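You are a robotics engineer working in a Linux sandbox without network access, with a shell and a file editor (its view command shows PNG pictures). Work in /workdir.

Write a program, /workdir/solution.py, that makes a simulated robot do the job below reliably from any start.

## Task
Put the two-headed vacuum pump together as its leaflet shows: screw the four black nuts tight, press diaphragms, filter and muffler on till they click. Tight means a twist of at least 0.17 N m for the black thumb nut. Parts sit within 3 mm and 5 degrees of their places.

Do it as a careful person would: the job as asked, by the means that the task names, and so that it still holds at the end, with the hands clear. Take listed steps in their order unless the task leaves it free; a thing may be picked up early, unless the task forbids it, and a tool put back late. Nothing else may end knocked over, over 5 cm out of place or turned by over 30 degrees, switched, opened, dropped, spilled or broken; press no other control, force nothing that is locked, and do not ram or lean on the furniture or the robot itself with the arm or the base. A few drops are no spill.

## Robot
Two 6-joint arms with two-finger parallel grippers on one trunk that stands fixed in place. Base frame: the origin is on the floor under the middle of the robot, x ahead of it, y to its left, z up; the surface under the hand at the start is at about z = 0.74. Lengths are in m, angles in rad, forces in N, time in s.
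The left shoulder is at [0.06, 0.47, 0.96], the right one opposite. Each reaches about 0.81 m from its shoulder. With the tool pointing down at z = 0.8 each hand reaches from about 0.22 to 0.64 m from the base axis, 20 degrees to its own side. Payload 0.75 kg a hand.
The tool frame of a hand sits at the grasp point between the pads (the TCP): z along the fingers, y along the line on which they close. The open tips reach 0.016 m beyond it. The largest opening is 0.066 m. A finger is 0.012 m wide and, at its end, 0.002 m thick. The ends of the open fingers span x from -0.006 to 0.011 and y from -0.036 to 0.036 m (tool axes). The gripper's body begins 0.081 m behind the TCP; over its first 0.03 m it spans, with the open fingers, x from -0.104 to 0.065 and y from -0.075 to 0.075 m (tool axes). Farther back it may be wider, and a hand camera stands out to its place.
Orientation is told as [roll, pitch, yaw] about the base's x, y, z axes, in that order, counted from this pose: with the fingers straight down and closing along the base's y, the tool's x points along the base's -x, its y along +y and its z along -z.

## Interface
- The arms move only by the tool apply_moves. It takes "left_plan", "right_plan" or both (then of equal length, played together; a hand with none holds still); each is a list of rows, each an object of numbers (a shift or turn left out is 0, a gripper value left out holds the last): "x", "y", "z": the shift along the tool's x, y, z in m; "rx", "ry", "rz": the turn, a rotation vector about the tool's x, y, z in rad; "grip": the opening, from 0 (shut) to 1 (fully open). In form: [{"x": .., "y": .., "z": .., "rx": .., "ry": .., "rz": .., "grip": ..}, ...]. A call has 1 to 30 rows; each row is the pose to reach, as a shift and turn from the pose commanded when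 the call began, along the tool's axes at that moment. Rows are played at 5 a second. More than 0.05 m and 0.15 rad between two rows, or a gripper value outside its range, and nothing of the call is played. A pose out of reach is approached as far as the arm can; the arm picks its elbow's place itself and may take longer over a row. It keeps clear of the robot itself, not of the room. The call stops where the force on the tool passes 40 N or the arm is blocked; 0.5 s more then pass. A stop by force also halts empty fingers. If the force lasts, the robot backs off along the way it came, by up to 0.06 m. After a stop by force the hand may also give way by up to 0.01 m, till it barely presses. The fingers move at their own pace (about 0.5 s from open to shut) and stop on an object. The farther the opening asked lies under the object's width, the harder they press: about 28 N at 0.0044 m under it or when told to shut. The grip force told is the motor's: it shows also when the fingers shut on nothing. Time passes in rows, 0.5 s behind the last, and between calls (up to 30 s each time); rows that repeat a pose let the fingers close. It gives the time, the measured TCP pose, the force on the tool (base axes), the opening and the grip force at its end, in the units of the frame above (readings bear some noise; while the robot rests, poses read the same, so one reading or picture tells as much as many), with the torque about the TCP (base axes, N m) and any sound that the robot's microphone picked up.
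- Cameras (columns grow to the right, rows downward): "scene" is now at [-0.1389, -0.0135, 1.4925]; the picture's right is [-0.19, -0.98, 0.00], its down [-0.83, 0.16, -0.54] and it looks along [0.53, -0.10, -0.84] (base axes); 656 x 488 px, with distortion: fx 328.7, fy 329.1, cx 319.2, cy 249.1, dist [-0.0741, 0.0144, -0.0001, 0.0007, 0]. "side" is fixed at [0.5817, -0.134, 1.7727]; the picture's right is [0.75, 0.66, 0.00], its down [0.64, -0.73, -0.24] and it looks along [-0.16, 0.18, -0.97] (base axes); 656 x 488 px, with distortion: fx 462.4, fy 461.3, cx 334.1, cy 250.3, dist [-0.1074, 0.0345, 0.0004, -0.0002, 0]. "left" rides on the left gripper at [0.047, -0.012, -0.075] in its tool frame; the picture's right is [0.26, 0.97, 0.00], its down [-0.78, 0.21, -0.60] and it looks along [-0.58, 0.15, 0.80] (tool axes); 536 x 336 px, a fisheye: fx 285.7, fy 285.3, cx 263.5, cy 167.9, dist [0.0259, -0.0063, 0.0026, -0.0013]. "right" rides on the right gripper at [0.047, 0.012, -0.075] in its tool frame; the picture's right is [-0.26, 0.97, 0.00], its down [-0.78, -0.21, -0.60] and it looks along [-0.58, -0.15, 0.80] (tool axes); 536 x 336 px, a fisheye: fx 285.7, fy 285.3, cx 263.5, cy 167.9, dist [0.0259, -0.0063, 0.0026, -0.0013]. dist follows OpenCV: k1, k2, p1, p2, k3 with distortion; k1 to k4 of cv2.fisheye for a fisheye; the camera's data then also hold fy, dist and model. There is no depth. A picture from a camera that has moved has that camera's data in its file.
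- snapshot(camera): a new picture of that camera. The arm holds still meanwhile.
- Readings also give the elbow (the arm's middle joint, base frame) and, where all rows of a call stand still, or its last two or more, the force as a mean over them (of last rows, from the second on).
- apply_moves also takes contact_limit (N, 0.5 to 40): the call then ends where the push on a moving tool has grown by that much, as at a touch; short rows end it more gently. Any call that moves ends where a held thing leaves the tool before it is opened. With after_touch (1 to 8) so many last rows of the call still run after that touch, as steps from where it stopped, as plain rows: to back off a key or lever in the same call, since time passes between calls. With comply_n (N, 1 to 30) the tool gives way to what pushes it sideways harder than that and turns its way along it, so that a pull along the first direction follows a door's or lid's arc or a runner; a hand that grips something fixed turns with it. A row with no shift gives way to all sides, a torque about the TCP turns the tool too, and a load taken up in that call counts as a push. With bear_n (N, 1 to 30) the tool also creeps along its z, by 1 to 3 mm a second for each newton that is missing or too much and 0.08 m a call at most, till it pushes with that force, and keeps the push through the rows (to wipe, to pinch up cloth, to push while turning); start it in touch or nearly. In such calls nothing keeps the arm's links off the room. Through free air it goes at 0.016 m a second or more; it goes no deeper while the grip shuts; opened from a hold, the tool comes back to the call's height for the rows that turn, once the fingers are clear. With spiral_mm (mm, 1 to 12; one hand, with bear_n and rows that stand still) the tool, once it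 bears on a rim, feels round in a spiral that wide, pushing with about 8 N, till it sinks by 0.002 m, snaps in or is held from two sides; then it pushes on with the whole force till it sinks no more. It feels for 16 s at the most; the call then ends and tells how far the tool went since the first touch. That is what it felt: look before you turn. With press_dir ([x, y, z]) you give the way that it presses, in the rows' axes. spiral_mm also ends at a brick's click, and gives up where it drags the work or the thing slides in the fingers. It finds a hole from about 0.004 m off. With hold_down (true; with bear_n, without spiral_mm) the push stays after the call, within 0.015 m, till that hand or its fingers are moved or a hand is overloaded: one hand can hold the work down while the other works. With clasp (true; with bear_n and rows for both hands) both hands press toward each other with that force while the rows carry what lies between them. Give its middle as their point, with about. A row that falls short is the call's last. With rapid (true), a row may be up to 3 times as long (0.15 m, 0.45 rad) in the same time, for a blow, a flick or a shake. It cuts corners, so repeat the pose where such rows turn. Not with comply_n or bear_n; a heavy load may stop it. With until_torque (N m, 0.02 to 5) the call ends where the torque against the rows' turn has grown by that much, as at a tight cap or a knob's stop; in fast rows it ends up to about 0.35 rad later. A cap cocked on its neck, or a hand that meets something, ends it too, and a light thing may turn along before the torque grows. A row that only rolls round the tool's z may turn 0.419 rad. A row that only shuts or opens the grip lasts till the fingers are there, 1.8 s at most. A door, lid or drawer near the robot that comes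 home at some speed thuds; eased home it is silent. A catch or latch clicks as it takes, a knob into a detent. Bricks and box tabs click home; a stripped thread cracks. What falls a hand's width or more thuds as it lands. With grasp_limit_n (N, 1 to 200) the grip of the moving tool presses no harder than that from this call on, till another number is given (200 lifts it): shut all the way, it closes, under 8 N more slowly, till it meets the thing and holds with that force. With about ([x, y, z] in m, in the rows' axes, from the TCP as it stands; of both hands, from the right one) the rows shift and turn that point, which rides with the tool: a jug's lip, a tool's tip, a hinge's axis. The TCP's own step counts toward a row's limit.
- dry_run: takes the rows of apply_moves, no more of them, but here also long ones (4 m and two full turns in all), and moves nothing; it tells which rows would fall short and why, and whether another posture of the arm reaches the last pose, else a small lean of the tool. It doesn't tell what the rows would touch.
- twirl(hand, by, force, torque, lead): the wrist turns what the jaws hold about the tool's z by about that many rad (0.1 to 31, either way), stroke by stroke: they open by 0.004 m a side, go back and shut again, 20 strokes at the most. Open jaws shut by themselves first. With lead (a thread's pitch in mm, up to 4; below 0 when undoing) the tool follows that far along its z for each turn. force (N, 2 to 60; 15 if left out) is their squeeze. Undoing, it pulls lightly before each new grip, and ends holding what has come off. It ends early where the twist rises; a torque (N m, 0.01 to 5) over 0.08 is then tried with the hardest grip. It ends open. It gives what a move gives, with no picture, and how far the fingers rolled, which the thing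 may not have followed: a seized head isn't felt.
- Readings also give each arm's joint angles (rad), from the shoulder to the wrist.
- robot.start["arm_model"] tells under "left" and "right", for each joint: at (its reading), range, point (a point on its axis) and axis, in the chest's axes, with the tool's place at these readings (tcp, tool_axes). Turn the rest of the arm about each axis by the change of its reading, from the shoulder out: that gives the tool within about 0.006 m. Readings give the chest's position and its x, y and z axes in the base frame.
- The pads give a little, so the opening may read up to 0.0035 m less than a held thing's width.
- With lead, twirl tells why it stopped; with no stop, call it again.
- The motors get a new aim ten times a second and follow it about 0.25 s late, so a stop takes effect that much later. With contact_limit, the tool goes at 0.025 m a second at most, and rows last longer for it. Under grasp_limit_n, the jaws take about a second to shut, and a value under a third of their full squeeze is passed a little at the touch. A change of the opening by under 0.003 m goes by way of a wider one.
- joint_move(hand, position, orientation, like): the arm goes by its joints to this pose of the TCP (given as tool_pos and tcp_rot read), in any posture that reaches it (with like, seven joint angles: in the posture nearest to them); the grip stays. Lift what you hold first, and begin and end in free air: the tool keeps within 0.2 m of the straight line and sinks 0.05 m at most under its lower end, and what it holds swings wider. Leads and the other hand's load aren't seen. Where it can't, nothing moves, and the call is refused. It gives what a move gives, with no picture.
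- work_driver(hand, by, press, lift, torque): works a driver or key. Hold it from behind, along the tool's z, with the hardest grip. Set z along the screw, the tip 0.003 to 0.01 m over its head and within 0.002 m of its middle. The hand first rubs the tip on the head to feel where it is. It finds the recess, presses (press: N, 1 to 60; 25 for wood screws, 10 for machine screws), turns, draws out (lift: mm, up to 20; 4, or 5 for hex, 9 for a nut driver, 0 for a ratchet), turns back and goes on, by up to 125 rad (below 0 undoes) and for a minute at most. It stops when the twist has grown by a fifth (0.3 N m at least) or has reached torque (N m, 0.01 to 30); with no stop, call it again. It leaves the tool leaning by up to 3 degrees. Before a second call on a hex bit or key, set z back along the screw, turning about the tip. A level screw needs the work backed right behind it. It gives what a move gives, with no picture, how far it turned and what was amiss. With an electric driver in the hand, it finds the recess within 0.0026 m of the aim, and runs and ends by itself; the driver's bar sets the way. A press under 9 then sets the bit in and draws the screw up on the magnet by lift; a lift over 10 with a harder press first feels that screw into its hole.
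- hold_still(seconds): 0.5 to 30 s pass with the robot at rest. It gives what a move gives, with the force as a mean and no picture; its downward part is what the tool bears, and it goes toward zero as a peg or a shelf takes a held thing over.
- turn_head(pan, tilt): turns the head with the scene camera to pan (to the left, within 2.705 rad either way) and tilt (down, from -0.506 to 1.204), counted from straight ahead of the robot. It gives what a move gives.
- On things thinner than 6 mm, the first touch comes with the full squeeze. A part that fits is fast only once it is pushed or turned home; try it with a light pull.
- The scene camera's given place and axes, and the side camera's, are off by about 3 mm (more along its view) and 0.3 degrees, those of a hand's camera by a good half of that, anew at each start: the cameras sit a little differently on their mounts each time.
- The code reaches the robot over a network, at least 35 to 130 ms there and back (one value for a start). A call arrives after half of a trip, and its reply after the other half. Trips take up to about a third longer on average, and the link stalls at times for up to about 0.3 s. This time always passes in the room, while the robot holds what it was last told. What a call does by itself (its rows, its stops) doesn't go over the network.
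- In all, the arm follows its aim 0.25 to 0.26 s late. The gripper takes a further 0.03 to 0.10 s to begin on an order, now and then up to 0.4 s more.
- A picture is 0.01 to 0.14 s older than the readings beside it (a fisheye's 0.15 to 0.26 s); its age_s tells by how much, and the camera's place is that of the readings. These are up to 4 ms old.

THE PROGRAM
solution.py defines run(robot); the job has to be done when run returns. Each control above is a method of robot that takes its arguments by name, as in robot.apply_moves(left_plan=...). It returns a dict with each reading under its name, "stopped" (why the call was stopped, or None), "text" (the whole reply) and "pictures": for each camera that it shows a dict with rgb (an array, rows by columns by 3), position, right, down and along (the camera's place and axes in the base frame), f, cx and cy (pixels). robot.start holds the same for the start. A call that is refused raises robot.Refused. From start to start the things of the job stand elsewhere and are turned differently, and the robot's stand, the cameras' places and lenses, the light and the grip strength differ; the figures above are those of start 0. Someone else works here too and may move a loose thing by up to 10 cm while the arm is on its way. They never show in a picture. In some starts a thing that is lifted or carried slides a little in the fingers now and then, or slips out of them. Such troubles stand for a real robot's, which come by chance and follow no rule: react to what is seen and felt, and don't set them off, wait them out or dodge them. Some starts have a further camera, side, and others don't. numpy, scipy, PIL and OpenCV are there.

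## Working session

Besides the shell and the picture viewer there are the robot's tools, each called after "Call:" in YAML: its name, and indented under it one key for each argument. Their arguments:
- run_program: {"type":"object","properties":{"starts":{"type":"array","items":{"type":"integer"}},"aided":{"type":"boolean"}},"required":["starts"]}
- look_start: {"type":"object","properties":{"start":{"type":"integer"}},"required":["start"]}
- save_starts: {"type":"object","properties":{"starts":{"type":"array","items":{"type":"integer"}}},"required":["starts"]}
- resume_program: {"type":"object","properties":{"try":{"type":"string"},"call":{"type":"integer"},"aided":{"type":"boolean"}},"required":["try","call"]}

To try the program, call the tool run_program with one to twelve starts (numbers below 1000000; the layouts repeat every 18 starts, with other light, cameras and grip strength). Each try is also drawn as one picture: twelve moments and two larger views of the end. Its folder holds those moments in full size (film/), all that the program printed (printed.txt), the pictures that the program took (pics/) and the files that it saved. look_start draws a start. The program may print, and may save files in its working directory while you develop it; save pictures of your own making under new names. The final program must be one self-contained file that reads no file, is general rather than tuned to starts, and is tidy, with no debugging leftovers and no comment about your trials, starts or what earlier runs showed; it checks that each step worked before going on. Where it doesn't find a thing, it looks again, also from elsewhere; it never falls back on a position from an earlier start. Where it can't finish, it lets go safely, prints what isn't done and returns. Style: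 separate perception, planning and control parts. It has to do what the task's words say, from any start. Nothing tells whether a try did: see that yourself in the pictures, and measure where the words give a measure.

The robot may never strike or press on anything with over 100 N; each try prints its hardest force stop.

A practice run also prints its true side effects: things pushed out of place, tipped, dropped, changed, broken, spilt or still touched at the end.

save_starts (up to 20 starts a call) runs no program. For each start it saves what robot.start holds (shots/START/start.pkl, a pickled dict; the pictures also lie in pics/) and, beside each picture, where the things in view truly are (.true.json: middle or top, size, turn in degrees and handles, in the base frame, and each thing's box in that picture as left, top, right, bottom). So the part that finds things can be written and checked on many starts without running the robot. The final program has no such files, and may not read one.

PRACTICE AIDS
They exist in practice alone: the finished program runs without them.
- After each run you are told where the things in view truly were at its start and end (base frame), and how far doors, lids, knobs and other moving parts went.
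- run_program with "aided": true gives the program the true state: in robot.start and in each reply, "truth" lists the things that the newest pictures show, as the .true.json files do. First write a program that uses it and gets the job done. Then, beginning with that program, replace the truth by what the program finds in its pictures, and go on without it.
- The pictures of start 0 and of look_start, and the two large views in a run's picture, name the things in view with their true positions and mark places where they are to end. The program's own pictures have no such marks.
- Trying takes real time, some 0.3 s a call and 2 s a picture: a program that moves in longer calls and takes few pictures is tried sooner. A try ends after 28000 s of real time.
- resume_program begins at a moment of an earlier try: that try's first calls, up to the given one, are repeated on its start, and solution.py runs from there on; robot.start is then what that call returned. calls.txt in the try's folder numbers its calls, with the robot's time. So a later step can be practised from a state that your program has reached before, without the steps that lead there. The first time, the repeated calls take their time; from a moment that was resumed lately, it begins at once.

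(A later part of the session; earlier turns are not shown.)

```bash
cd /workdir; cat src/e_planning.py
```

```text
# ======================================================================
# Planning
# ======================================================================

JOINTS = [0, 1, 3, 4, 5, 6]  # the third of an arm's seven readings stays at zero
WRIST_TO_TCP = 0.2
EASY_REACH = 0.575
DROOP, HOVER = 13 * MM, 20 * MM
HOOK_HEIGHT, HOOK_PITCH = 6 * MM, 0.12
RELAY_COST, STROKE_COST, HARD = 6.0, 5.0, 19.0
PAD, HEEL = np.array([4.0, 0.0, 14.0]) * MM, np.array([9.0, 0.0, 16.4]) * MM
TILTS = np.radians(np.r_[8:48:4, 48:61:3])


class ArmModel:
    """An arm's kinematics, and a running estimate of how far its tool truly lies from where it is read.

    That offset is taken as linear in errors of the joints, of the tool's mount and of the base, and in sag;
    a last term holds what is left, and fades as the hand moves on.
    """
    LEFTOVER = np.array([0.7 * MM] * 3 + [0.004] * 3)

    def __init__(self, start, side):
        model, chest = start["arm_model"][side], np.array(start["chest position"])
        self.zero, self.limits = np.array(model["at"])[JOINTS], np.array(model["range"])[JOINTS]
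        self.points, self.axes = np.array(model["point"])[JOINTS] + chest, unit(np.array(model["axis"])[JOINTS])
        self.home = Pose(model["tcp"] + chest, orthonormal(np.array(model["tool_axes"]).T))
        self.shoulder = self.points[1]
        sigma = np.r_[[0.04] * 6, [0.03] * 4, [3 * MM] * 3, [0.01] * 3, [8 * MM] * 3, [0.015] * 3, self.LEFTOVER]
        self.errors, self.doubt = np.zeros(len(sigma)), np.diag(sigma ** 2)
        for q in ([0.3, 0.8, 0.8, 0, 1.1, 0], [0.8, 0.5, 1.2, 0, 1.4, 0.7], [0.8, 0.9, 0.7, 0, 1.0, 0]):
            shift = self.terms(*self.forward(np.array(q)))[:3]
            gain = self.doubt @ shift.T @ np.linalg.inv(shift @ self.doubt @ shift.T + np.eye(3) * (12 * MM) ** 2)
            self.doubt -= gain @ shift @ self.doubt

    def forward(self, q):
        """The tool's pose as it would be read, and the Jacobian."""
        R, t, axes, points = np.eye(3), np.zeros(3), np.empty((6, 3)), np.empty((6, 3))
        for i, (axis, point) in enumerate(zip(self.axes, self.points)):
            axes[i], points[i] = R @ axis, R @ point + t
            R = R @ turn(axis * (q[i] - self.zero[i]))
            t = points[i] - R @ point
        pose = Pose(t, R) @ self.home
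        return pose, np.vstack([np.cross(axes, pose.p - points).T, axes.T])

    @staticmethod
    def terms(pose, jacobian):
        sag = jacobian[:, 1:5] * jacobian[2, 1:5] * [1, 1, 4, 4]
        return np.hstack([jacobian, sag, np.kron(np.eye(2), pose.R), np.eye(6), np.eye(6)])

    def offset(self, q):
        """The step from the read pose to the true one, and its covariance."""
        terms = self.terms(*self.forward(q))
        return terms @ self.errors, terms @ self.doubt @ terms.T

    def learn(self, q, offset, spread):
        """Takes over what a picture has told of the offset."""
        terms = self.terms(*self.forward(q))
        before = terms @ self.doubt @ terms.T
        gain = self.doubt @ terms.T @ np.linalg.inv(before)
        self.errors = self.errors + gain @ (offset - terms @ self.errors)
        self.doubt = self.doubt - gain @ (before - spread) @ gain.T

    def fade(self, travel):
        kept = np.r_[np.ones(len(self.errors) - 6), [np.exp(-travel / 0.12)] * 6]
        self.errors = self.errors * kept
        self.doubt = self.doubt * np.outer(kept, kept)
        self.doubt[-6:, -6:] += np.diag((1 - kept[-6:] ** 2) * self.LEFTOVER ** 2 + (0.12 * self.LEFTOVER) ** 2)

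    def heading(self, point):
        return np.arctan2(point[1] - self.shoulder[1], point[0] - self.shoulder[0])

    def stretch(self, pose):
        return np.linalg.norm(pose.p - WRIST_TO_TCP * pose.R[:, 2] - self.shoulder)

    def drawn_in(self, pose):
        """This pose, leant as far as it takes to bring it within reach."""
        axis = unit(np.cross(pose.R[:, 2], pose.p - self.shoulder))
        for angle in np.arange(0, 1.0, 0.02):
            leant = pose.swung(pose.p, angle * axis)
            q = self.solve(leant)
            if q is not None and self.stretch(self.forward(q)[0]) < EASY_REACH + 0.01:
                return leant
        return pose

    def passage(self, start, end, pitch):
        """The poses, about this far apart, that the tool passes as the joints swing from start to end; or None."""
        a, b = self.solve(start), self.solve(end)
        if a is None or b is None:
            return None
        count = int(max(span(start, end) / pitch, np.abs(b - a).max() / 0.08)) + 3
        return [self.forward(q)[0].moved(self.offset(q)[0]) for q in np.linspace(a, b, count)[1:-1]]

    def solve(self, target, guess=None, true=True):
        """The joint readings that put the tool at this pose (true, or as read) with elbow and wrist bent; or None."""
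        if self.stretch(target) > 0.63:
            return None
        if guess is None:
            swing = (self.heading(target.p) - self.heading(self.home.p)) * self.axes[0, 2]
            guess = [self.zero[0] + swing, 0.7, 1.0, 0.0, 1.1, 0.0]
        q = np.array(guess, float)
        for _ in range(25):
            pose, jacobian = self.forward(q)
            miss = (pose.moved(self.terms(pose, jacobian) @ self.errors) if true else pose).step_to(target)
            if np.abs(miss).max() < 2e-5:
                q[5] = wrap(q[5])
                return q if np.all((q > self.limits[:, 0]) & (q < self.limits[:, 1])) else None
            step = np.linalg.solve(jacobian.T @ jacobian + 1e-6 * np.eye(6), jacobian.T @ miss)
            q += step * min(1.0, 0.5 / np.abs(step).max())
            q[2], q[4] = max(q[2], 0.35), max(q[4], 0.1)
        return None

    def strain(self, target):
        """A cost for how awkward this pose is to the arm; infinite out of reach."""
        q = self.solve(target)
        if q is None:
            return np.inf
        stretch = self.stretch(self.forward(q)[0])
        excess = np.array([(stretch - EASY_REACH) / 0.01, (q[1] - self.limits[1, 1] + 0.08) / 0.03,
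                           (abs(q[3]) - 1.1) / 0.25, (0.6 - q[4]) / 0.2])
        return np.inf if excess.max() > 1.75 else np.sum(np.maximum(excess, 0) ** 2)


def box_points(x, y, z, pitch):
    """Points over the faces of a box (mm)."""
    cells = np.stack(np.meshgrid(*[np.linspace(a, b, int((b - a) / pitch) + 2) for a, b in (x, y, z)]), -1)
    cells = cells.reshape(-1, 3)
    return cells[np.any((cells == cells.min(0)) | (cells == cells.max(0)), 1)] * MM


def hull_points(shape, pitch):
    """Points over the faces of the box round a shape, this many mm apart."""
    return box_points(*zip(shape.low / MM, shape.high / MM), pitch)


def finger_points():
    """Points over one finger, in the tool's axes from its pad."""
    slices = []
    for back in np.r_[0:36:3, 36:97:6]:
        x = (max(-23, -1 - 0.34 * back), 9 + 0.25 * back if back < 50 else 28)
        slices.append(box_points(x, (0, min(28, 2.2 + 0.36 * back)), (16.4 - back, 16.4 - back), 4))
    return np.unique(np.vstack(slices), axis=0)


FINGER = finger_points()
HAND_BODY = np.vstack([box_points((-22, 22), (-75, 75), (-106, -81), 8), box_points((44, 66), (-24, 24), (-97, -77), 8),
                       box_points((-48, 22), (-22, 22), (-160, -106), 14),
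                       box_points((-104, -60), (-22, 22), (-150, -105), 12),
                       box_points((-30, 30), (-30, 30), (-240, -160), 20)])
TRUNK = Shape([box((-200, 215), (-700, 700), (0, 845), "black")])
ROBOT_BASE = Item(Kind("robot's base", TRUNK, 1, "dark", 0, 0), Pose())


def finger_pair(opening):
    finger = FINGER + [0, opening / 2, 0]
    return np.vstack([finger, finger * [1, -1, 1]])


def gaps(points, obstacles, reach):
    """The least distance of the points from each obstacle that they come within reach of."""
    found = []
    for item in obstacles + [ROBOT_BASE]:
        local = item.place.inv(points)
        near = np.all((local > item.shape.low - reach) & (local < item.shape.high + reach), 1)
        if near.any():
            found.append(item.shape.distance(local[near]).min())
    return found


def leeway(points, shift, obstacles, reach=0.02):
    """The least distance of the points from the obstacles while they are moved by shift, up to reach."""
    return min(gaps(np.vstack([points + share * shift for share in np.linspace(0, 1, 8)]), obstacles, reach) + [reach])


def crowding(tool, opening, obstacles):
    """A cost for how near the hand comes to other things; infinite where it would touch one."""
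    fingers, body = finger_pair(opening), tool(HAND_BODY)
    ends = fingers[:, 2] > 3 * MM
    spare = np.r_[np.array(gaps(tool(fingers[ends]), obstacles, 0.01)) - 0.8 * MM,
                  np.array(gaps(tool(fingers[~ends]), obstacles, 0.01)) - 2.5 * MM,
                  np.array(gaps(body, obstacles, 0.015) + [body[:, 2].min() - TABLE]) - 6 * MM]
    return np.inf if spare.min() < 0 else np.sum((np.maximum(0.0, 6 * MM - spare) / (3 * MM)) ** 2)


def grip_pose(hold, tilt, heading):
    """The tool's pose in the frame of a part that it holds, leaning by tilt and pointing along heading."""
    R = leaning((0, 0, 0), 0.0, tilt).R
    return level(hold.at, heading) @ Pose([-(R @ PAD)[0], 0, hold.tips - (R @ HEEL)[2]], R)


def backed_off(tool, distance):
    """The pose from which the hand comes to this one: above it and a little behind."""
    return tool.shifted(distance * unit(UP - tool.R[:, 2]))


def lean_cost(tilt, on_drive=False):
    """On the drive a steep lean costs more: the hand's camera then sees little of it."""
    return (tilt / 0.25) ** 2 + on_drive * (max(0.0, tilt - 0.7) / 0.045) ** 2


class Site:
    """A place at which an arm is to take a part up or put it down, with room to lift it by rise."""

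    def __init__(self, model, pose, obstacles, rise=0.03):
        self.model, self.pose, self.rise = model, pose, rise
        self.obstacles = [item for item in obstacles if np.linalg.norm(item.place.p - pose.p) < 0.35]
        self.known = {}

    def cost(self, tool, opening):
        """How awkward it is to stand at this pose with the fingers open, and to come and go."""
        lifted = tool.shifted(self.rise * UP)
        if max(self.model.stretch(tool), self.model.stretch(lifted)) > EASY_REACH + 0.04:
            return np.inf
        cost = 0.0
        for term in (lambda: self.model.strain(tool), lambda: crowding(tool, opening, self.obstacles),
                     lambda: self.model.strain(lifted),
                     lambda: crowding(backed_off(tool, 0.015), opening, self.obstacles)):
            if np.isfinite(cost):
                cost += term()
        return cost

    def options(self, hold, tilt):
        """The cost of each heading (in the part's frame) along which the hand can hold the part here."""
        if (hold, tilt) not in self.known:
            aside = wrap(hold.headings + self.pose.yaw - self.model.heading(self.pose.p))
            costs = {heading: 0.6 * angle ** 2 + self.cost(self.pose @ grip_pose(hold, tilt, heading), hold.opening)
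                     for heading, angle in zip(hold.headings, aside) if abs(angle) < 1.4 or len(aside) == 2}
            self.known[hold, tilt] = {heading: cost for heading, cost in costs.items() if np.isfinite(cost)}
        return self.known[hold, tilt]

    def effort(self, hold):
        """The least cost of holding the part here, the lean's included."""
        least = np.inf
        for tilt in TILTS:
            if lean_cost(tilt) < least - 1:
                least = min([least] + [lean_cost(tilt) + cost for cost in self.options(hold, tilt).values()])
        return least


class Transfer:
    """One carry of a part by one arm: the hold, the tool's pose in the part's frame, and where it is let go."""

    def __init__(self, cost, item, model, hold, grip, goal):
        self.cost, self.item, self.model, self.hold, self.grip = cost, item, model, hold, grip
        self.origin, self.goal = item.place, goal

    @property
    def is_relay(self):
        return self.goal.p[2] < TABLE + 0.01


def cheapest(plans):
    return min(filter(None, plans), key=lambda plan: plan.cost, default=None)


def easiest(pairs):
    """Those pairs of a site and a hold that an arm can manage, the easiest first."""
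    efforts = {(site, hold): site.effort(hold) for site, hold in pairs}
    return sorted((pair for pair in efforts if efforts[pair] < np.inf), key=efforts.get)


def plan_transfer(item, hold, source, goal):
    """The best way to carry a part from one site to another with this hold, or None."""
    best = None
    sites = sorted((source, goal), key=lambda site: -len(site.known))
    for tilt in TILTS:
        least = lean_cost(tilt, goal.pose.p[2] > TABLE + 0.03) + 8 * (hold is not item.kind.holds[0])
        if best and best.cost < least + 1:
            break
        if all(site.options(hold, tilt) for site in sites):
            for take, take_cost in source.options(hold, tilt).items():
                for give, give_cost in goal.options(hold, tilt).items():
                    cost = least + take_cost + give_cost
                    if (give == take or not item.kind.period) and (not best or cost < best.cost):
                        best = Transfer(cost, item, source.model, hold, grip_pose(hold, tilt, take),
                                        goal.pose @ level((0, 0, 0), give - take))
    return best


class Sweep(Site):
    """A site from which the held part is drawn along by pull."""

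    def __init__(self, model, pose, obstacles, pull):
        super().__init__(model, pose, obstacles, HOVER)
        self.pull = pull

    def cost(self, tool, opening):
        cost = super().cost(tool, opening)
        if np.isinf(cost):
            return cost
        way = [tool.shifted(share * self.pull) for share in (0.3, 0.6, 1.0)]
        return cost + self.model.strain(way[-1]) + max(crowding(each, opening, self.obstacles) for each in way)


class Raking(Transfer):
    """A carry of the link pipe, whose far elbow is set down behind a part as a hook and draws it along by pull."""

    def __init__(self, carry, part, pull):
        super().__init__(carry.cost, carry.item, carry.model, carry.hold, carry.grip, carry.goal)
        self.part, self.pull, self.hook = part, pull, -carry.hold.at


def sweeps(model, part, pull, obstacles):
    """The sites at which this arm may set the pipe down to draw a part along by pull, each with its hold."""
    back = np.arange(0.01, 0.09, MM)[:, None] * -unit(pull)
    behind = back[np.argmax(part.shape.distance(back @ part.place.R + MM * UP) > 12 * MM)]
    hook, sites = part.place.p + behind + HOOK_HEIGHT * UP, []
    for hold in BY_ELBOW:
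        side = np.sign(hold.at[1])
        for heading in model.heading(hook) + np.radians(np.arange(-60, 61, 10)):
            pose = level(hook, heading + side * np.pi / 2) @ Pose(R=turn([side * HOOK_PITCH, 0, 0])) @ Pose(hold.at)
            if leeway(pose(hull_points(PIPE.shape, 5)), pull, obstacles) > 3 * MM:
                sites.append((Sweep(model, pose, obstacles, pull), hold))
    return sites


def likenesses(kind, pose):
    """The poses that are as good as this one to a part of this kind."""
    return [pose, pose @ level((0, 0, 0), np.pi)] if kind.period == np.pi else [pose]


def free_spots(bench, item, models, shunned=None):
    """Poses with room to lay a part down, away from the shunned part; the handiest for these arms first."""
    size = (item.shape.high - item.shape.low)[:2] / (2 * MM)
    outline = box_points((-size[0] - 12, size[0] + 12), (-size[1] - 12, size[1] + 12), (0, 0), 12)
    places = np.pad(grid((0.165, 0.015), (0.32, 0.02)), ((0, 0), (0, 1))) + [0.445, 0.0, TABLE]
    if shunned:
        places = places[np.linalg.norm(places - shunned.place.p, axis=1) > 0.2]
    far = sum(np.maximum(0, np.linalg.norm((places - model.shoulder)[:, :2], axis=1) - 0.55) ** 2 for model in models)
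    cramped = np.maximum(0, 0.33 - places[:, 0]) / 0.02
    handiness = far / 0.04 ** 2 + cramped ** 2 + np.linalg.norm(places - item.place.p, axis=1) / 0.15
    spots = []
    for yaw in (np.radians([0, -25, 25, -50, 50, -75, 75]) if item.kind.period else [0.0]):
        points = places[:, None] + level((0, 0, 0), yaw)(outline)
        room = np.min([other.shape.distance(other.place.inv(points + height * UP)).min(1)
                       - 0.03 * (other is bench.drive) for other in bench.others(item)
                       for height in (5 * MM, other.kind.mark)], 0)
        cost = handiness + np.maximum(0, 0.02 - room) / 0.005 + 2 * yaw ** 2
        spots += [(cost[i], level(places[i], yaw)) for i in np.flatnonzero((room > 0) & bench.on_mat(points))]
    return [pose for _, pose in sorted(spots, key=lambda spot: spot[0])]


def elbow_room(drive_pose, place, shoulder):
    """How far the drive keeps, on average, from the last stretch of a hand's way to a place."""
    lane = place + np.linspace(0, 0.06, 7)[:, None] * unit((shoulder - place) * LEVEL) + 0.02 * UP
    return DRIVE.shape.distance(drive_pose.inv(lane)).mean()


class Errand:
    """The ways in which the arms can bring a loose part to one of its goals: sites, each with the hold to use."""

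    def __init__(self, bench, item, goals, models):
        self.bench, self.item, self.goals, self.models = bench, item, goals, models
        self.obstacles = bench.others(item)
        self.sources = [Site(model, item.place, self.obstacles) for model in models]

    @classmethod
    def to_seat(cls, bench, item, seat, models):
        goals = [(Site(model, pose, bench.others(item), seat.mouth + HOVER - 6 * MM), item.kind.holds[0])
                 for model in models for pose in likenesses(item.kind, bench.drive.pose @ seat.pose)]
        return cls(bench, item, goals, models)

    def direct(self):
        """The carry straight to a goal, or None."""
        return cheapest(plan_transfer(self.item, hold, source, goal)
                        for source in self.sources for goal, hold in self.goals if source.model is goal.model)

    def relay(self, shunned=None):
        """The carry to a spot on the mat from which the part can go on; its cost counts both carries."""
        item, relays = self.item, []
        takers = easiest((source, hold) for source in self.sources for hold in item.kind.holds)
        goals = easiest(self.goals)
        if not takers or not goals:
            return None
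        spots = free_spots(self.bench, item, {takers[0][0].model, goals[0][0].model}, shunned)
        for count, spot in enumerate(spots[:60] + spots[60:660:5]):
            onward = {model: Site(model, spot, self.obstacles) for model in self.models}
            second = cheapest(plan_transfer(item, hold, onward[goal.model], goal) for goal, hold in goals)
            first = second and cheapest(plan_transfer(item, hold, source, Site(source.model, pose, self.obstacles))
                                        for source, hold in takers for pose in likenesses(item.kind, spot))
            if first:
                first.cost += second.cost + RELAY_COST
                relays.append(first)
            if len(relays) == 5 or (relays and count > 80):
                break
        return cheapest(relays)

    def effort(self, obstacles):
        """How hard the part would be to take up among these obstacles."""
        return min(Site(source.model, source.pose, obstacles).effort(hold)
                   for source in self.sources for hold in self.item.kind.holds)

    def drive_shift(self):
        """Where the drive would leave the most room beside the part, without touching another."""
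        drive, place = self.bench.drive, self.item.place.p
        shoulder = min((model.shoulder for model in self.models), key=lambda p: np.linalg.norm(p - place))
        foot = box_points(*zip(drive.shape.low[:2] / MM, drive.shape.high[:2] / MM), (3, 3), 8)
        best, best_worth = drive.pose, -np.inf
        for shift in grid((0.04, 0.005), (0.04, 0.005)):
            pose = self.bench.origin.shifted([*shift, 0])
            if np.hypot(*shift) < 0.041 and shift[0] <= 0:
                room = np.clip(gaps(pose(foot), self.bench.loose(), 0.04) + [0.04], 0, 0.04)
                worth = elbow_room(pose, place, shoulder) + 0.5 * shift[0] - 0.3 * np.sum(0.04 - room)
                if room.min() > 4 * MM and worth > best_worth:
                    best, best_worth = pose, worth
        return best

    def pulls(self):
        """The free slides of the part that end with more room for a hand, each with that arm; the best first."""
        item, points, found = self.item, self.item.place(hull_points(self.item.shape, 8)), []
        for pull in np.pad(grid((0.06, 0.015), (0.14, 0.02)), ((0, 0), (0, 1))):
            room, place = leeway(points + 0.3 * pull, 0.7 * pull, self.obstacles), item.place.p + pull
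            for model in self.models if room > 3 * MM and np.linalg.norm(pull) > 0.03 else ():
                beyond = max(0.0, np.linalg.norm((place - model.shoulder) * LEVEL) - 0.68)
                worth = min(elbow_room(self.bench.drive.pose, place, model.shoulder), 0.05) - beyond + 0.5 * room
                found.append((worth - 0.1 * np.linalg.norm(pull), model, pull + 0.015 * unit(pull)))
        return [(model, pull) for _, model, pull in sorted(found, key=lambda each: -each[0])]

    def raking(self):
        """The raking that brings the part within the hands' reach, or the carry of the pipe that prepares it."""
        bench, item, errands = self.bench, self.item, []
        pipe = next((other for other in bench.loose([PIPE]) if other is not item), None)
        for model, pull in self.pulls()[:48] if pipe else ():
            goals = easiest(sweeps(model, item, pull, [other for other in self.obstacles if other is not pipe]))
            if goals and len(errands) < 10:
                errands.append(Errand(bench, pipe, goals, self.models))
                carry = errands[-1].direct()
                if carry:
                    return Raking(carry, item, pull)
        return next(filter(None, (errand.relay(item) for errand in errands[::4])), None)

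    def shifting(self):
        """The slide of the drive that makes room beside the part, or None."""
        drive, loose, goal = self.bench.drive, self.bench.loose(), self.drive_shift()
        if np.linalg.norm(goal.p - drive.pose.p) < 0.01:
            return None
        return cheapest(plan_transfer(drive, hold, Site(model, drive.pose, loose), Site(model, goal, loose))
                        for model in self.models for hold in BY_BLOCK)

    def clearing(self):
        """The carry of a neighbour, or the slide of the drive, that makes the part easier to take up; or None."""
        bench, drive = self.bench, self.bench.drive
        gains = {other: self.effort([each for each in self.obstacles if each is not other]) for other in bench.loose()
                 if 0 < np.linalg.norm(other.place.p - self.item.place.p) < 0.17}
        gains[drive] = self.effort([each for each in self.obstacles if drive not in each.lineage]
                                   + [Item(DRIVE, self.drive_shift())])
        other = min(gains, key=gains.get)
        if gains[other] >= self.effort(self.obstacles) - RELAY_COST:
            return None
        if other is drive:
            return self.shifting()
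        return Errand.to_seat(bench, other, nearest_seat(bench, other), self.models).relay(self.item)


def nearest_seat(bench, item):
    return min((seat for seat in SEATS if seat.kind is item.kind),
               key=lambda seat: np.linalg.norm(bench.drive.pose(seat.pose.p) - item.place.p))


def plan_fetch(bench, item, seat, models, detour=False):
    """The next carry that helps a loose part to its seat: there, to a handier spot, or of something in its way."""
    errand = Errand.to_seat(bench, item, seat, models)
    plan = (detour and errand.relay()) or errand.direct()
    if not plan or plan.cost > 2 * RELAY_COST:
        plan = cheapest([plan, errand.relay()])
    if not plan or (plan.cost > HARD and errand.effort(errand.obstacles) > 0.8 * HARD):
        plan = errand.clearing() or plan
    return plan or errand.raking() or errand.shifting()


def plan_push(bench, item, touch, models):
    """The best way to set the closed fingertips on a spot of a fitted part, or None."""
    sites = [Site(model, level(item.place.p, item.place.yaw), bench.others(item), 0.015) for model in models]
    return cheapest(plan_transfer(item, touch, site, site) for site in sites)


class Strokes:
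    """How an arm turns a nut: leaning by tilt, it swings clockwise from the heading first to the heading last.

    advance: how far one stroke brings a free nut down.
    """

    def __init__(self, model, tilt, first, last):
        self.model, self.grip, self.first, self.last = model, grip_pose(NUT.holds[0], tilt, 0.0), first, last
        self.width = first - last
        self.cost, self.advance = 2.5 * tilt - self.width, PITCH * (self.width - 0.12) / (2 * np.pi)

    def needed(self, height):
        """How many strokes surely bring a nut down by this height; each may lose turn as the pads find its flats."""
        return int(2 * np.pi * height / PITCH / max(self.width - 0.33, self.width / 2)) + 1

    def tool_at(self, nut, heading):
        return level(nut.place.p, heading) @ self.grip


def plan_strokes(bench, nut, seat, models):
    """The widest and most upright strokes with which a hand can turn this nut all the way down, or None."""
    hold, headings, plans = NUT.holds[0], np.radians(np.arange(-72, 73, 4)), []
    for model in models:
        pose = level(bench.drive.pose(seat.pose.p), model.heading(nut.place.p))
        site = Site(model, pose, bench.others(nut), THREAD)
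        for tilt in TILTS[:9]:
            tools = [pose @ grip_pose(hold, tilt, heading) for heading in headings]
            easy = np.r_[False, [site.cost(tool, hold.opening) < STROKE_COST for tool in tools], False]
            plans += [Strokes(model, tilt, pose.yaw + headings[high - 1], pose.yaw + headings[low])
                      for low, high in np.flatnonzero(np.diff(easy)).reshape(-1, 2) if high - low > 5]
    return cheapest(plans)


def plan_route(model, start, end, opening, load, obstacles):
    """The poses over start and over end between which the hand can swing by its joints, as low as there is room.

    load is the part that it carries, or None. Room is kept below, since the arm sags and a load may slide.
    """
    points = np.vstack([finger_pair(opening), HAND_BODY])[::2]
    if load:
        points = np.vstack([points, load.pose(hull_points(load.shape, 5))])

    def raised(tool, height):
        rise = max(0.0, height - tool(points)[:, 2].min())
        return model.drawn_in(tool.shifted(rise * UP - 0.25 * rise * unit(tool.R[:, 2] * LEVEL)))

    def room(tool):
        return min(gaps(np.vstack([tool(points), tool(points) - DROOP * UP]), obstacles, 8 * MM) + [8 * MM])

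    margin = np.clip(min(room(start), room(end)) - MM, 3 * MM, 6 * MM)
    for height in TABLE + np.arange(0.025 if load else 0.055, 0.17, 0.01):
        way = raised(start, height), raised(end, height)
        passage = model.passage(*way, 8 * MM)
        if passage and all(tool(points)[:, 2].min() > TABLE + 0.02 and room(tool) > margin for tool in passage):
            break
    return way
```

```bash
cd /workdir; cat dev/devlog.py; grep -n "blue" runs/040_start112/log.txt | head -60
```

```text
import io,traceback,builtins
def print(*a,**k):
    with open('log.txt','a') as f: builtins.print(*a,file=f)
    if a and str(a[0]).startswith(('Stopped','Not done','The pump','END')): builtins.print(*a)
class Spy:
    """counts calls, keeps replies"""
    def __init__(s,robot,n=0): s._r=robot; s.start=robot.start; s.Refused=robot.Refused; s.n=n; s.truth=robot.start.get('truth'); s.t=0; s.last=None; s.w0=time.time()
    def __getattr__(s,name):
        f=getattr(s._r,name)
        def call(**kw):
            r=f(**kw); s.n+=1
            if name!='snapshot':
                s.t=r['time_s']; s.last=r
                ex=[l for l in r['text'].split('\n') if l and not l.startswith(('time_s','left_','right_','chest','head','left joints','right joints','stops so far'))]
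                if ex or r['stopped']: print(f'   ! call {s.n} t={s.t}',r['stopped'],ex)
            if r.get('truth'): s.truth=r['truth']
            return r
        return call
def things(job):
    T=job.robot.truth; return (T['things'] if isinstance(T,dict) else T) or []
def true_rel(job,item):
    T=things(job); D=[t for t in T if t['name']=='pump drive']; C=[t for t in T if t['name']==item.kind.name]
    if not D or not C: return ''
    d=true_pose(D[0]); est=job.bench.drive.place.inv@item.place
    t=min(C,key=lambda t:np.linalg.norm((d.inv@true_pose(t)).p-est.p)); r=d.inv@true_pose(t)
    return f"TRUE {(r.p*1e3).round(0)} yaw {np.degrees(r.yaw):.0f} tilt {t['tilt']} h{(t['foot_top_z'][1]-t['foot_top_z'][0])*1e3:.0f}"
_take_in=Arm.take_in
def take_in(self,reply):
    _take_in(self,reply); self.wrench=np.r_[reply[self.side+'_force'],reply[self.side+'_wrist_torque']]; self.squeeze=reply[self.side+'_grip_force']
Arm.take_in=take_in
_look=Job.look
def look(self,arm,*a,**kw):
    JOB[0]=self
    b=arm.tool.pose; before=list(self.bench.items); t0=time.process_time()
    v=_look(self,arm,*a,**kw); n=self.robot.n; items=self.bench.items
    cv2.imwrite(f'v{n:04d}.jpg',overlay(v,items,1.5),[cv2.IMWRITE_JPEG_QUALITY,85])
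    held=[i for i in items if i.parent is arm.tool or i.play is PLACED or i.play is THREADED]
    print(f' look v{n:04d} t{self.robot.t} {arm.side[0]} B{self.bench.backing():.2f} jump',mm6(b.step_to(arm.tool.pose)),' '.join(f'{i.kind.name.split()[-1][:4]}{i.edges}:{i.support:.1f}' for i in items if i.edges>25 and (i.support<.7 or i in held)),
          *[f'| grip {mm6(np.r_[i.pose.p,0,0,0])[:3] if i.parent is arm.tool else ""} at {mm6(Pose().step_to(self.bench.drive.place.inv@i.place))} {true_rel(self,i)}' for i in held],
          *[f'| NEW {i.kind.name} {i.place.p[:2]*1e3}' for i in items if i not in before],*[f'| GONE {i.kind.name} {i.place.p[:2]*1e3}' for i in before if i not in items],flush=True)
    return v
Job.look=look
_overlook=Job.overlook
def overlook(self):
    _overlook(self); cv2.imwrite(f'v{self.robot.n:04d}.jpg',overlay(self.bench.overview,self.bench.items,2))
    print(f' overlook v{self.robot.n:04d}',[(i.kind.name[-6:],*(i.place.p[:2]*1e3).round().tolist()) for i in self.bench.items],'missing',[k.name for k in self.bench.missing()],flush=True)
Job.overlook=overlook
def spy_on(name):
    f=getattr(Arm,name)
    def g(self,*a,**k):
        r=f(self,*a,**k); job=JOB[0]; it=job.load(self)
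        if it or name!='settle': print(f'    {name} c{job.robot.n}',(a[-1] if name=='feel_round' else a[0]) if name!='settle' else r,(job.bench.drive.place.inv(it.place.p if it else self.tool.pose(HEEL))*1e3).round(1),'F',self.wrench[:3].round())
        return r
    setattr(Arm,name,g)
JOB=[None]
for _n in ('press','feel_round','settle'): spy_on(_n)
_assemble=Job.assemble
_follow=Arm.follow
def follow(self,path,**kw):
    q0=self.q
    r=_follow(self,path,**kw)
    if VERBOSE[0]: print(f'    c{self.robot.n} {self.side[0]} n{len(path)} dq',((path[-1]-q0)*1e3).round(0),'miss',((path[-1]-self.q)*1e3).round(1),mm6(self.reading.step_to(self.model.forward(path[-1])[0]))[:3],'F',self.wrench,self.opening)
    return r
Arm.follow=follow
VERBOSE=[0]
def named():
    g=globals(); D={id(v):('g',k) for k,v in g.items() if isinstance(v,(type,Kind,np.ndarray)) and getattr(v,'__module__',None) in (g['__name__'],None)}
    D.update({id(s):('s',s.name) for s in SEATS}); D.update({id(k.shape):('h',k.name) for k in KINDS.values()})
    return D
def checkpoint(job,tag):
    D=named()
    class P(pickle.Pickler):
        def persistent_id(s,o): return ('r',) if o is job.robot else D.get(id(o))
    n=job.robot.n
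    with open(f'ck{n:04d}.pkl','wb') as f: P(f).dump((job,n))
    print(f'== CHECKPOINT {n} t{job.robot.t} cpu{time.process_time():.0f} wall{time.time()-job.robot.w0:.0f} {tag}',flush=True)
def restore(path,robot):
    class U(pickle.Unpickler):
        def persistent_load(s,i): return robot if i[0]=='r' else globals()[i[1]] if i[0]=='g' else KINDS[i[1]].shape if i[0]=='h' else [x for x in SEATS if x.name==i[1]][0]
    job,robot.n=U(open(path,'rb')).load()
    for arm in job.arms:
        if arm.side+'_tool_pos' in robot.start:
            arm.take_in(robot.start); arm.order=arm.q+arm.lag(arm.q).mean(0); arm.adrift=True; arm.push=np.zeros(6)
    return job
_carry=Job.carry_out
def carry_out(self,plan,seat):
    checkpoint(self,f'{seat.name}: {plan.item.kind.name} from {(plan.item.place.p[:2]*1e3).round()} {"LR"[plan.model is self.arms[1].model]} cost {plan.cost:.0f} tilt {180-np.degrees(plan.grip.lean):.0f} hold {plan.item.kind.holds.index(plan.hold)} to {(plan.goal.p*1e3).round()}')
    return _carry(self,plan,seat)
Job.carry_out=carry_out
_screw=Job.screw_down
def screw_down(self,seat):
    checkpoint(self,'screw '+seat.name)
    if SCREW(seat): return _screw(self,seat)
Job.screw_down=screw_down
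_secure=Job.secure
def secure(self,seat):
    checkpoint(self,'secure '+seat.name); return _secure(self,seat)
Job.secure=secure
_push=Job.push_on
def push_on(self,seat,touch):
    print('PUSH_ON',seat.name,touch.at); r=_push(self,seat,touch); print('PUSH_ON ->',r); return r
Job.push_on=push_on
def true_nut(job,nut):
    C=[t for t in things(job) if 'nut' in t['name']]
    return min(C,key=lambda t:np.linalg.norm(np.array(t['centre'])-nut.place.p)) if C else None
_tinit=Turner.__init__
def tinit(self,arm,nut,strokes):
    _tinit(self,arm,nut,strokes); t=true_nut(JOB[0],nut)
    if not hasattr(nut,'S'): nut.S=[t['yaw'] if t else 0,-2160.]
    print(f'  TURNER {arm.side[0]} width {np.degrees(strokes.width):.0f} tilt{180-np.degrees(strokes.grip.lean):.0f}')
Turner.__init__=tinit
_stroke=Turner.stroke
def stroke(self,first,last,grip,pace):
    r=_stroke(self,first,last,grip,pace); arm,nut=self.arm,self.nut; t=true_nut(JOB[0],nut); S=nut.S
    if t: S[1]+=(S[0]-t['yaw']+90)%360-90; S[0]=t['yaw']
    if pace>.2: print(f'  stroke c{JOB[0].robot.n} g{grip*1e3:.0f} w{arm.opening*1e3:.1f} sq{arm.squeeze} twist {arm.twist:.2f} miss',mm6(arm.miss(self.strokes.tool_at(nut,last),PAD))[:3],'over',S[1],f'z{nut.pose.p[2]*1e3:.1f}',flush=True)
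    return r
Turner.stroke=stroke
_wring=Turner.wring
def wring(self,grip):
    b=self.nut.S[1]; r=_wring(self,grip); print(f'  wring g{grip*1e3:.0f} sq{self.arm.squeeze}',np.round(r,2),'over',b,'->',self.nut.S[1],f'z{self.nut.pose.p[2]*1e3:.1f}',flush=True); return r
Turner.wring=wring
_seek=Bench.seek_drive
def seek_drive(self,view,*a):
    p,b=self.drive.pose,self.backing(); _seek(self,view,*a); print(f'  SEEK {b:.2f} -> {self.backing():.2f}',mm6(p.step_to(self.drive.pose)))
Bench.seek_drive=seek_drive
_run=run
def run(robot):
    robot=Spy(robot)
    if RESUME:
        job=restore(RESUME,robot); Job.__init__=lambda self,r:self.__dict__.update(job.__dict__)
    _run(robot)
    print('END calls',robot.n,'t',robot.t,'cpu',time.process_time())
RESUME=None
SCREW=lambda seat:True
_anchor=Arm.anchor
def anchor(self,q):
    if JOB[0]: print(f'  ANCHOR c{JOB[0].robot.n} {self.side[0]} adrift{self.adrift} miss',mm6(self.reading.step_to(self.model.forward(q)[0]))[:3],f'st{self.model.stretch(self.reading):.3f}')
    _anchor(self,q)
Arm.anchor=anchor
_rake=Job.rake
def rake(self,arm,plan):
    print('  RAKE',plan.part.kind.name,(plan.part.place.p*1e3).round(),'pull',(plan.pull*1e3).round()); _rake(self,arm,plan)
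    print('  RAKED',[(np.array(t['centre'][:2])*1e3).round() for t in things(self) if t['name']==plan.part.kind.name])
Job.rake=rake
_follow2=Arm.follow
def follow2(self,path,free=True,**kw):
    rec=dict(side=self.side,q0=self.q,o0=self.order,end=np.array(path[-1]),n=len(path),free=free,adrift=self.adrift,trim=self.trim.copy(),burden=self.burden,rest=kw.get('rest',0),lead=kw.get('lead_in',0),caller=sys._getframe(1).f_code.co_name)
    r=_follow2(self,path,free=free,**kw)
    rec.update(q=self.q,order=self.order,push=self.push,done=r,call=self.robot.n,lag=self.lag(self.q)-self.trim,J=self.model.forward(self.q)[1])
    with open('lag.pkl','ab') as f: pickle.dump(rec,f)
    return r
Arm.follow=follow2
_anchor2=Arm.anchor
def anchor2(self,q):
    _anchor2(self,q)
    with open('lag.pkl','ab') as f: pickle.dump(dict(side=self.side,anchor=not self.adrift,call=self.robot.n),f)
Arm.anchor=anchor2
_check_place=Job.check_place
def check_place(self,arm,item,*a):
    L=Job.look; V=[]
    Job.look=lambda *x,**k:(V.append(L(*x,**k)),V[-1])[1]
    try: _check_place(self,arm,item,*a)
    finally:
        Job.look=L
        if V: l=Likeness(V[0],item,self.bench.items); print(f'    PLACE {item.kind.name.split()[-1]} {item.edges} {item.support:.2f} {l.seen:.2f} {l.inside:.2f} {l.around:.2f}')
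Job.check_place=check_place
109:== CHECKPOINT 205 t281.5 cpu38 wall604 blue head: blue pump head from [ 542. -279.] R cost 12 tilt 8 hold 0 to [340. -60. 740.]
120:== CHECKPOINT 227 t315.3 cpu40 wall658 blue head: blue pump head from [342. -58.] L cost 5 tilt 28 hold 0 to [541.  45. 816.]
156:blue head: the blue head does not go on; trying again.
162:== CHECKPOINT 302 t452.4 cpu46 wall992 blue head: blue pump head from [345. -60.] L cost 5 tilt 28 hold 0 to [541.  45. 816.]
167:blue head: the blue pump head is no longer where it was; trying again.
170:== CHECKPOINT 314 t466.8 cpu62 wall1027 blue head: blue pump head from [341. -85.] R cost 13 tilt 8 hold 0 to [340. -60. 740.]
181:== CHECKPOINT 334 t503.0 cpu63 wall1072 blue head: blue pump head from [341. -60.] L cost 5 tilt 28 hold 0 to [541.  45. 816.]
186: look v0343 t516.6 l B0.83 jump [-0.2 -0.2 -0.   0.1 -0.  -0. ]  | NEW blue pump head [346.93 -65.42] | GONE blue pump head [341.56 -59.98]
188:blue head: the blue pump head is no longer where it was; trying again.
190:== CHECKPOINT 346 t519.7 cpu65 wall1092 blue head: blue pump head from [346. -65.] L cost 5 tilt 28 hold 0 to [542.  45. 816.]
198: look v0362 t534.0 l B0.84 jump [-0.2  0.   0.3 -0.  -0.1 -0. ]  | NEW blue pump head [358.85 -78.4 ] | GONE blue pump head [350.6  -69.59]
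200:blue head: the blue pump head is no longer where it was; trying again.
202:== CHECKPOINT 365 t537.2 cpu80 wall1126 blue head: blue pump head from [358. -76.] R cost 13 tilt 8 hold 0 to [340. -60. 740.]
213:== CHECKPOINT 388 t578.9 cpu81 wall1161 blue head: blue pump head from [342. -58.] L cost 5 tilt 28 hold 0 to [541.  45. 816.]
220: look v0404 t599.5 l B0.83 jump [-0.1 -0.1  0.1 -0.1 -0.1 -0.1] plat34:0.6 | NEW blue pump head [354.76 -77.27] | GONE blue pump head [346.44 -65.75]
222:blue head: the blue pump head is no longer where it was; trying again.
224:== CHECKPOINT 407 t602.6 cpu83 wall1184 blue head: blue pump head from [354. -75.] L cost 6 tilt 28 hold 0 to [542.  45. 816.]
245:== CHECKPOINT 443 t651.0 cpu85 wall1255 secure blue head
```

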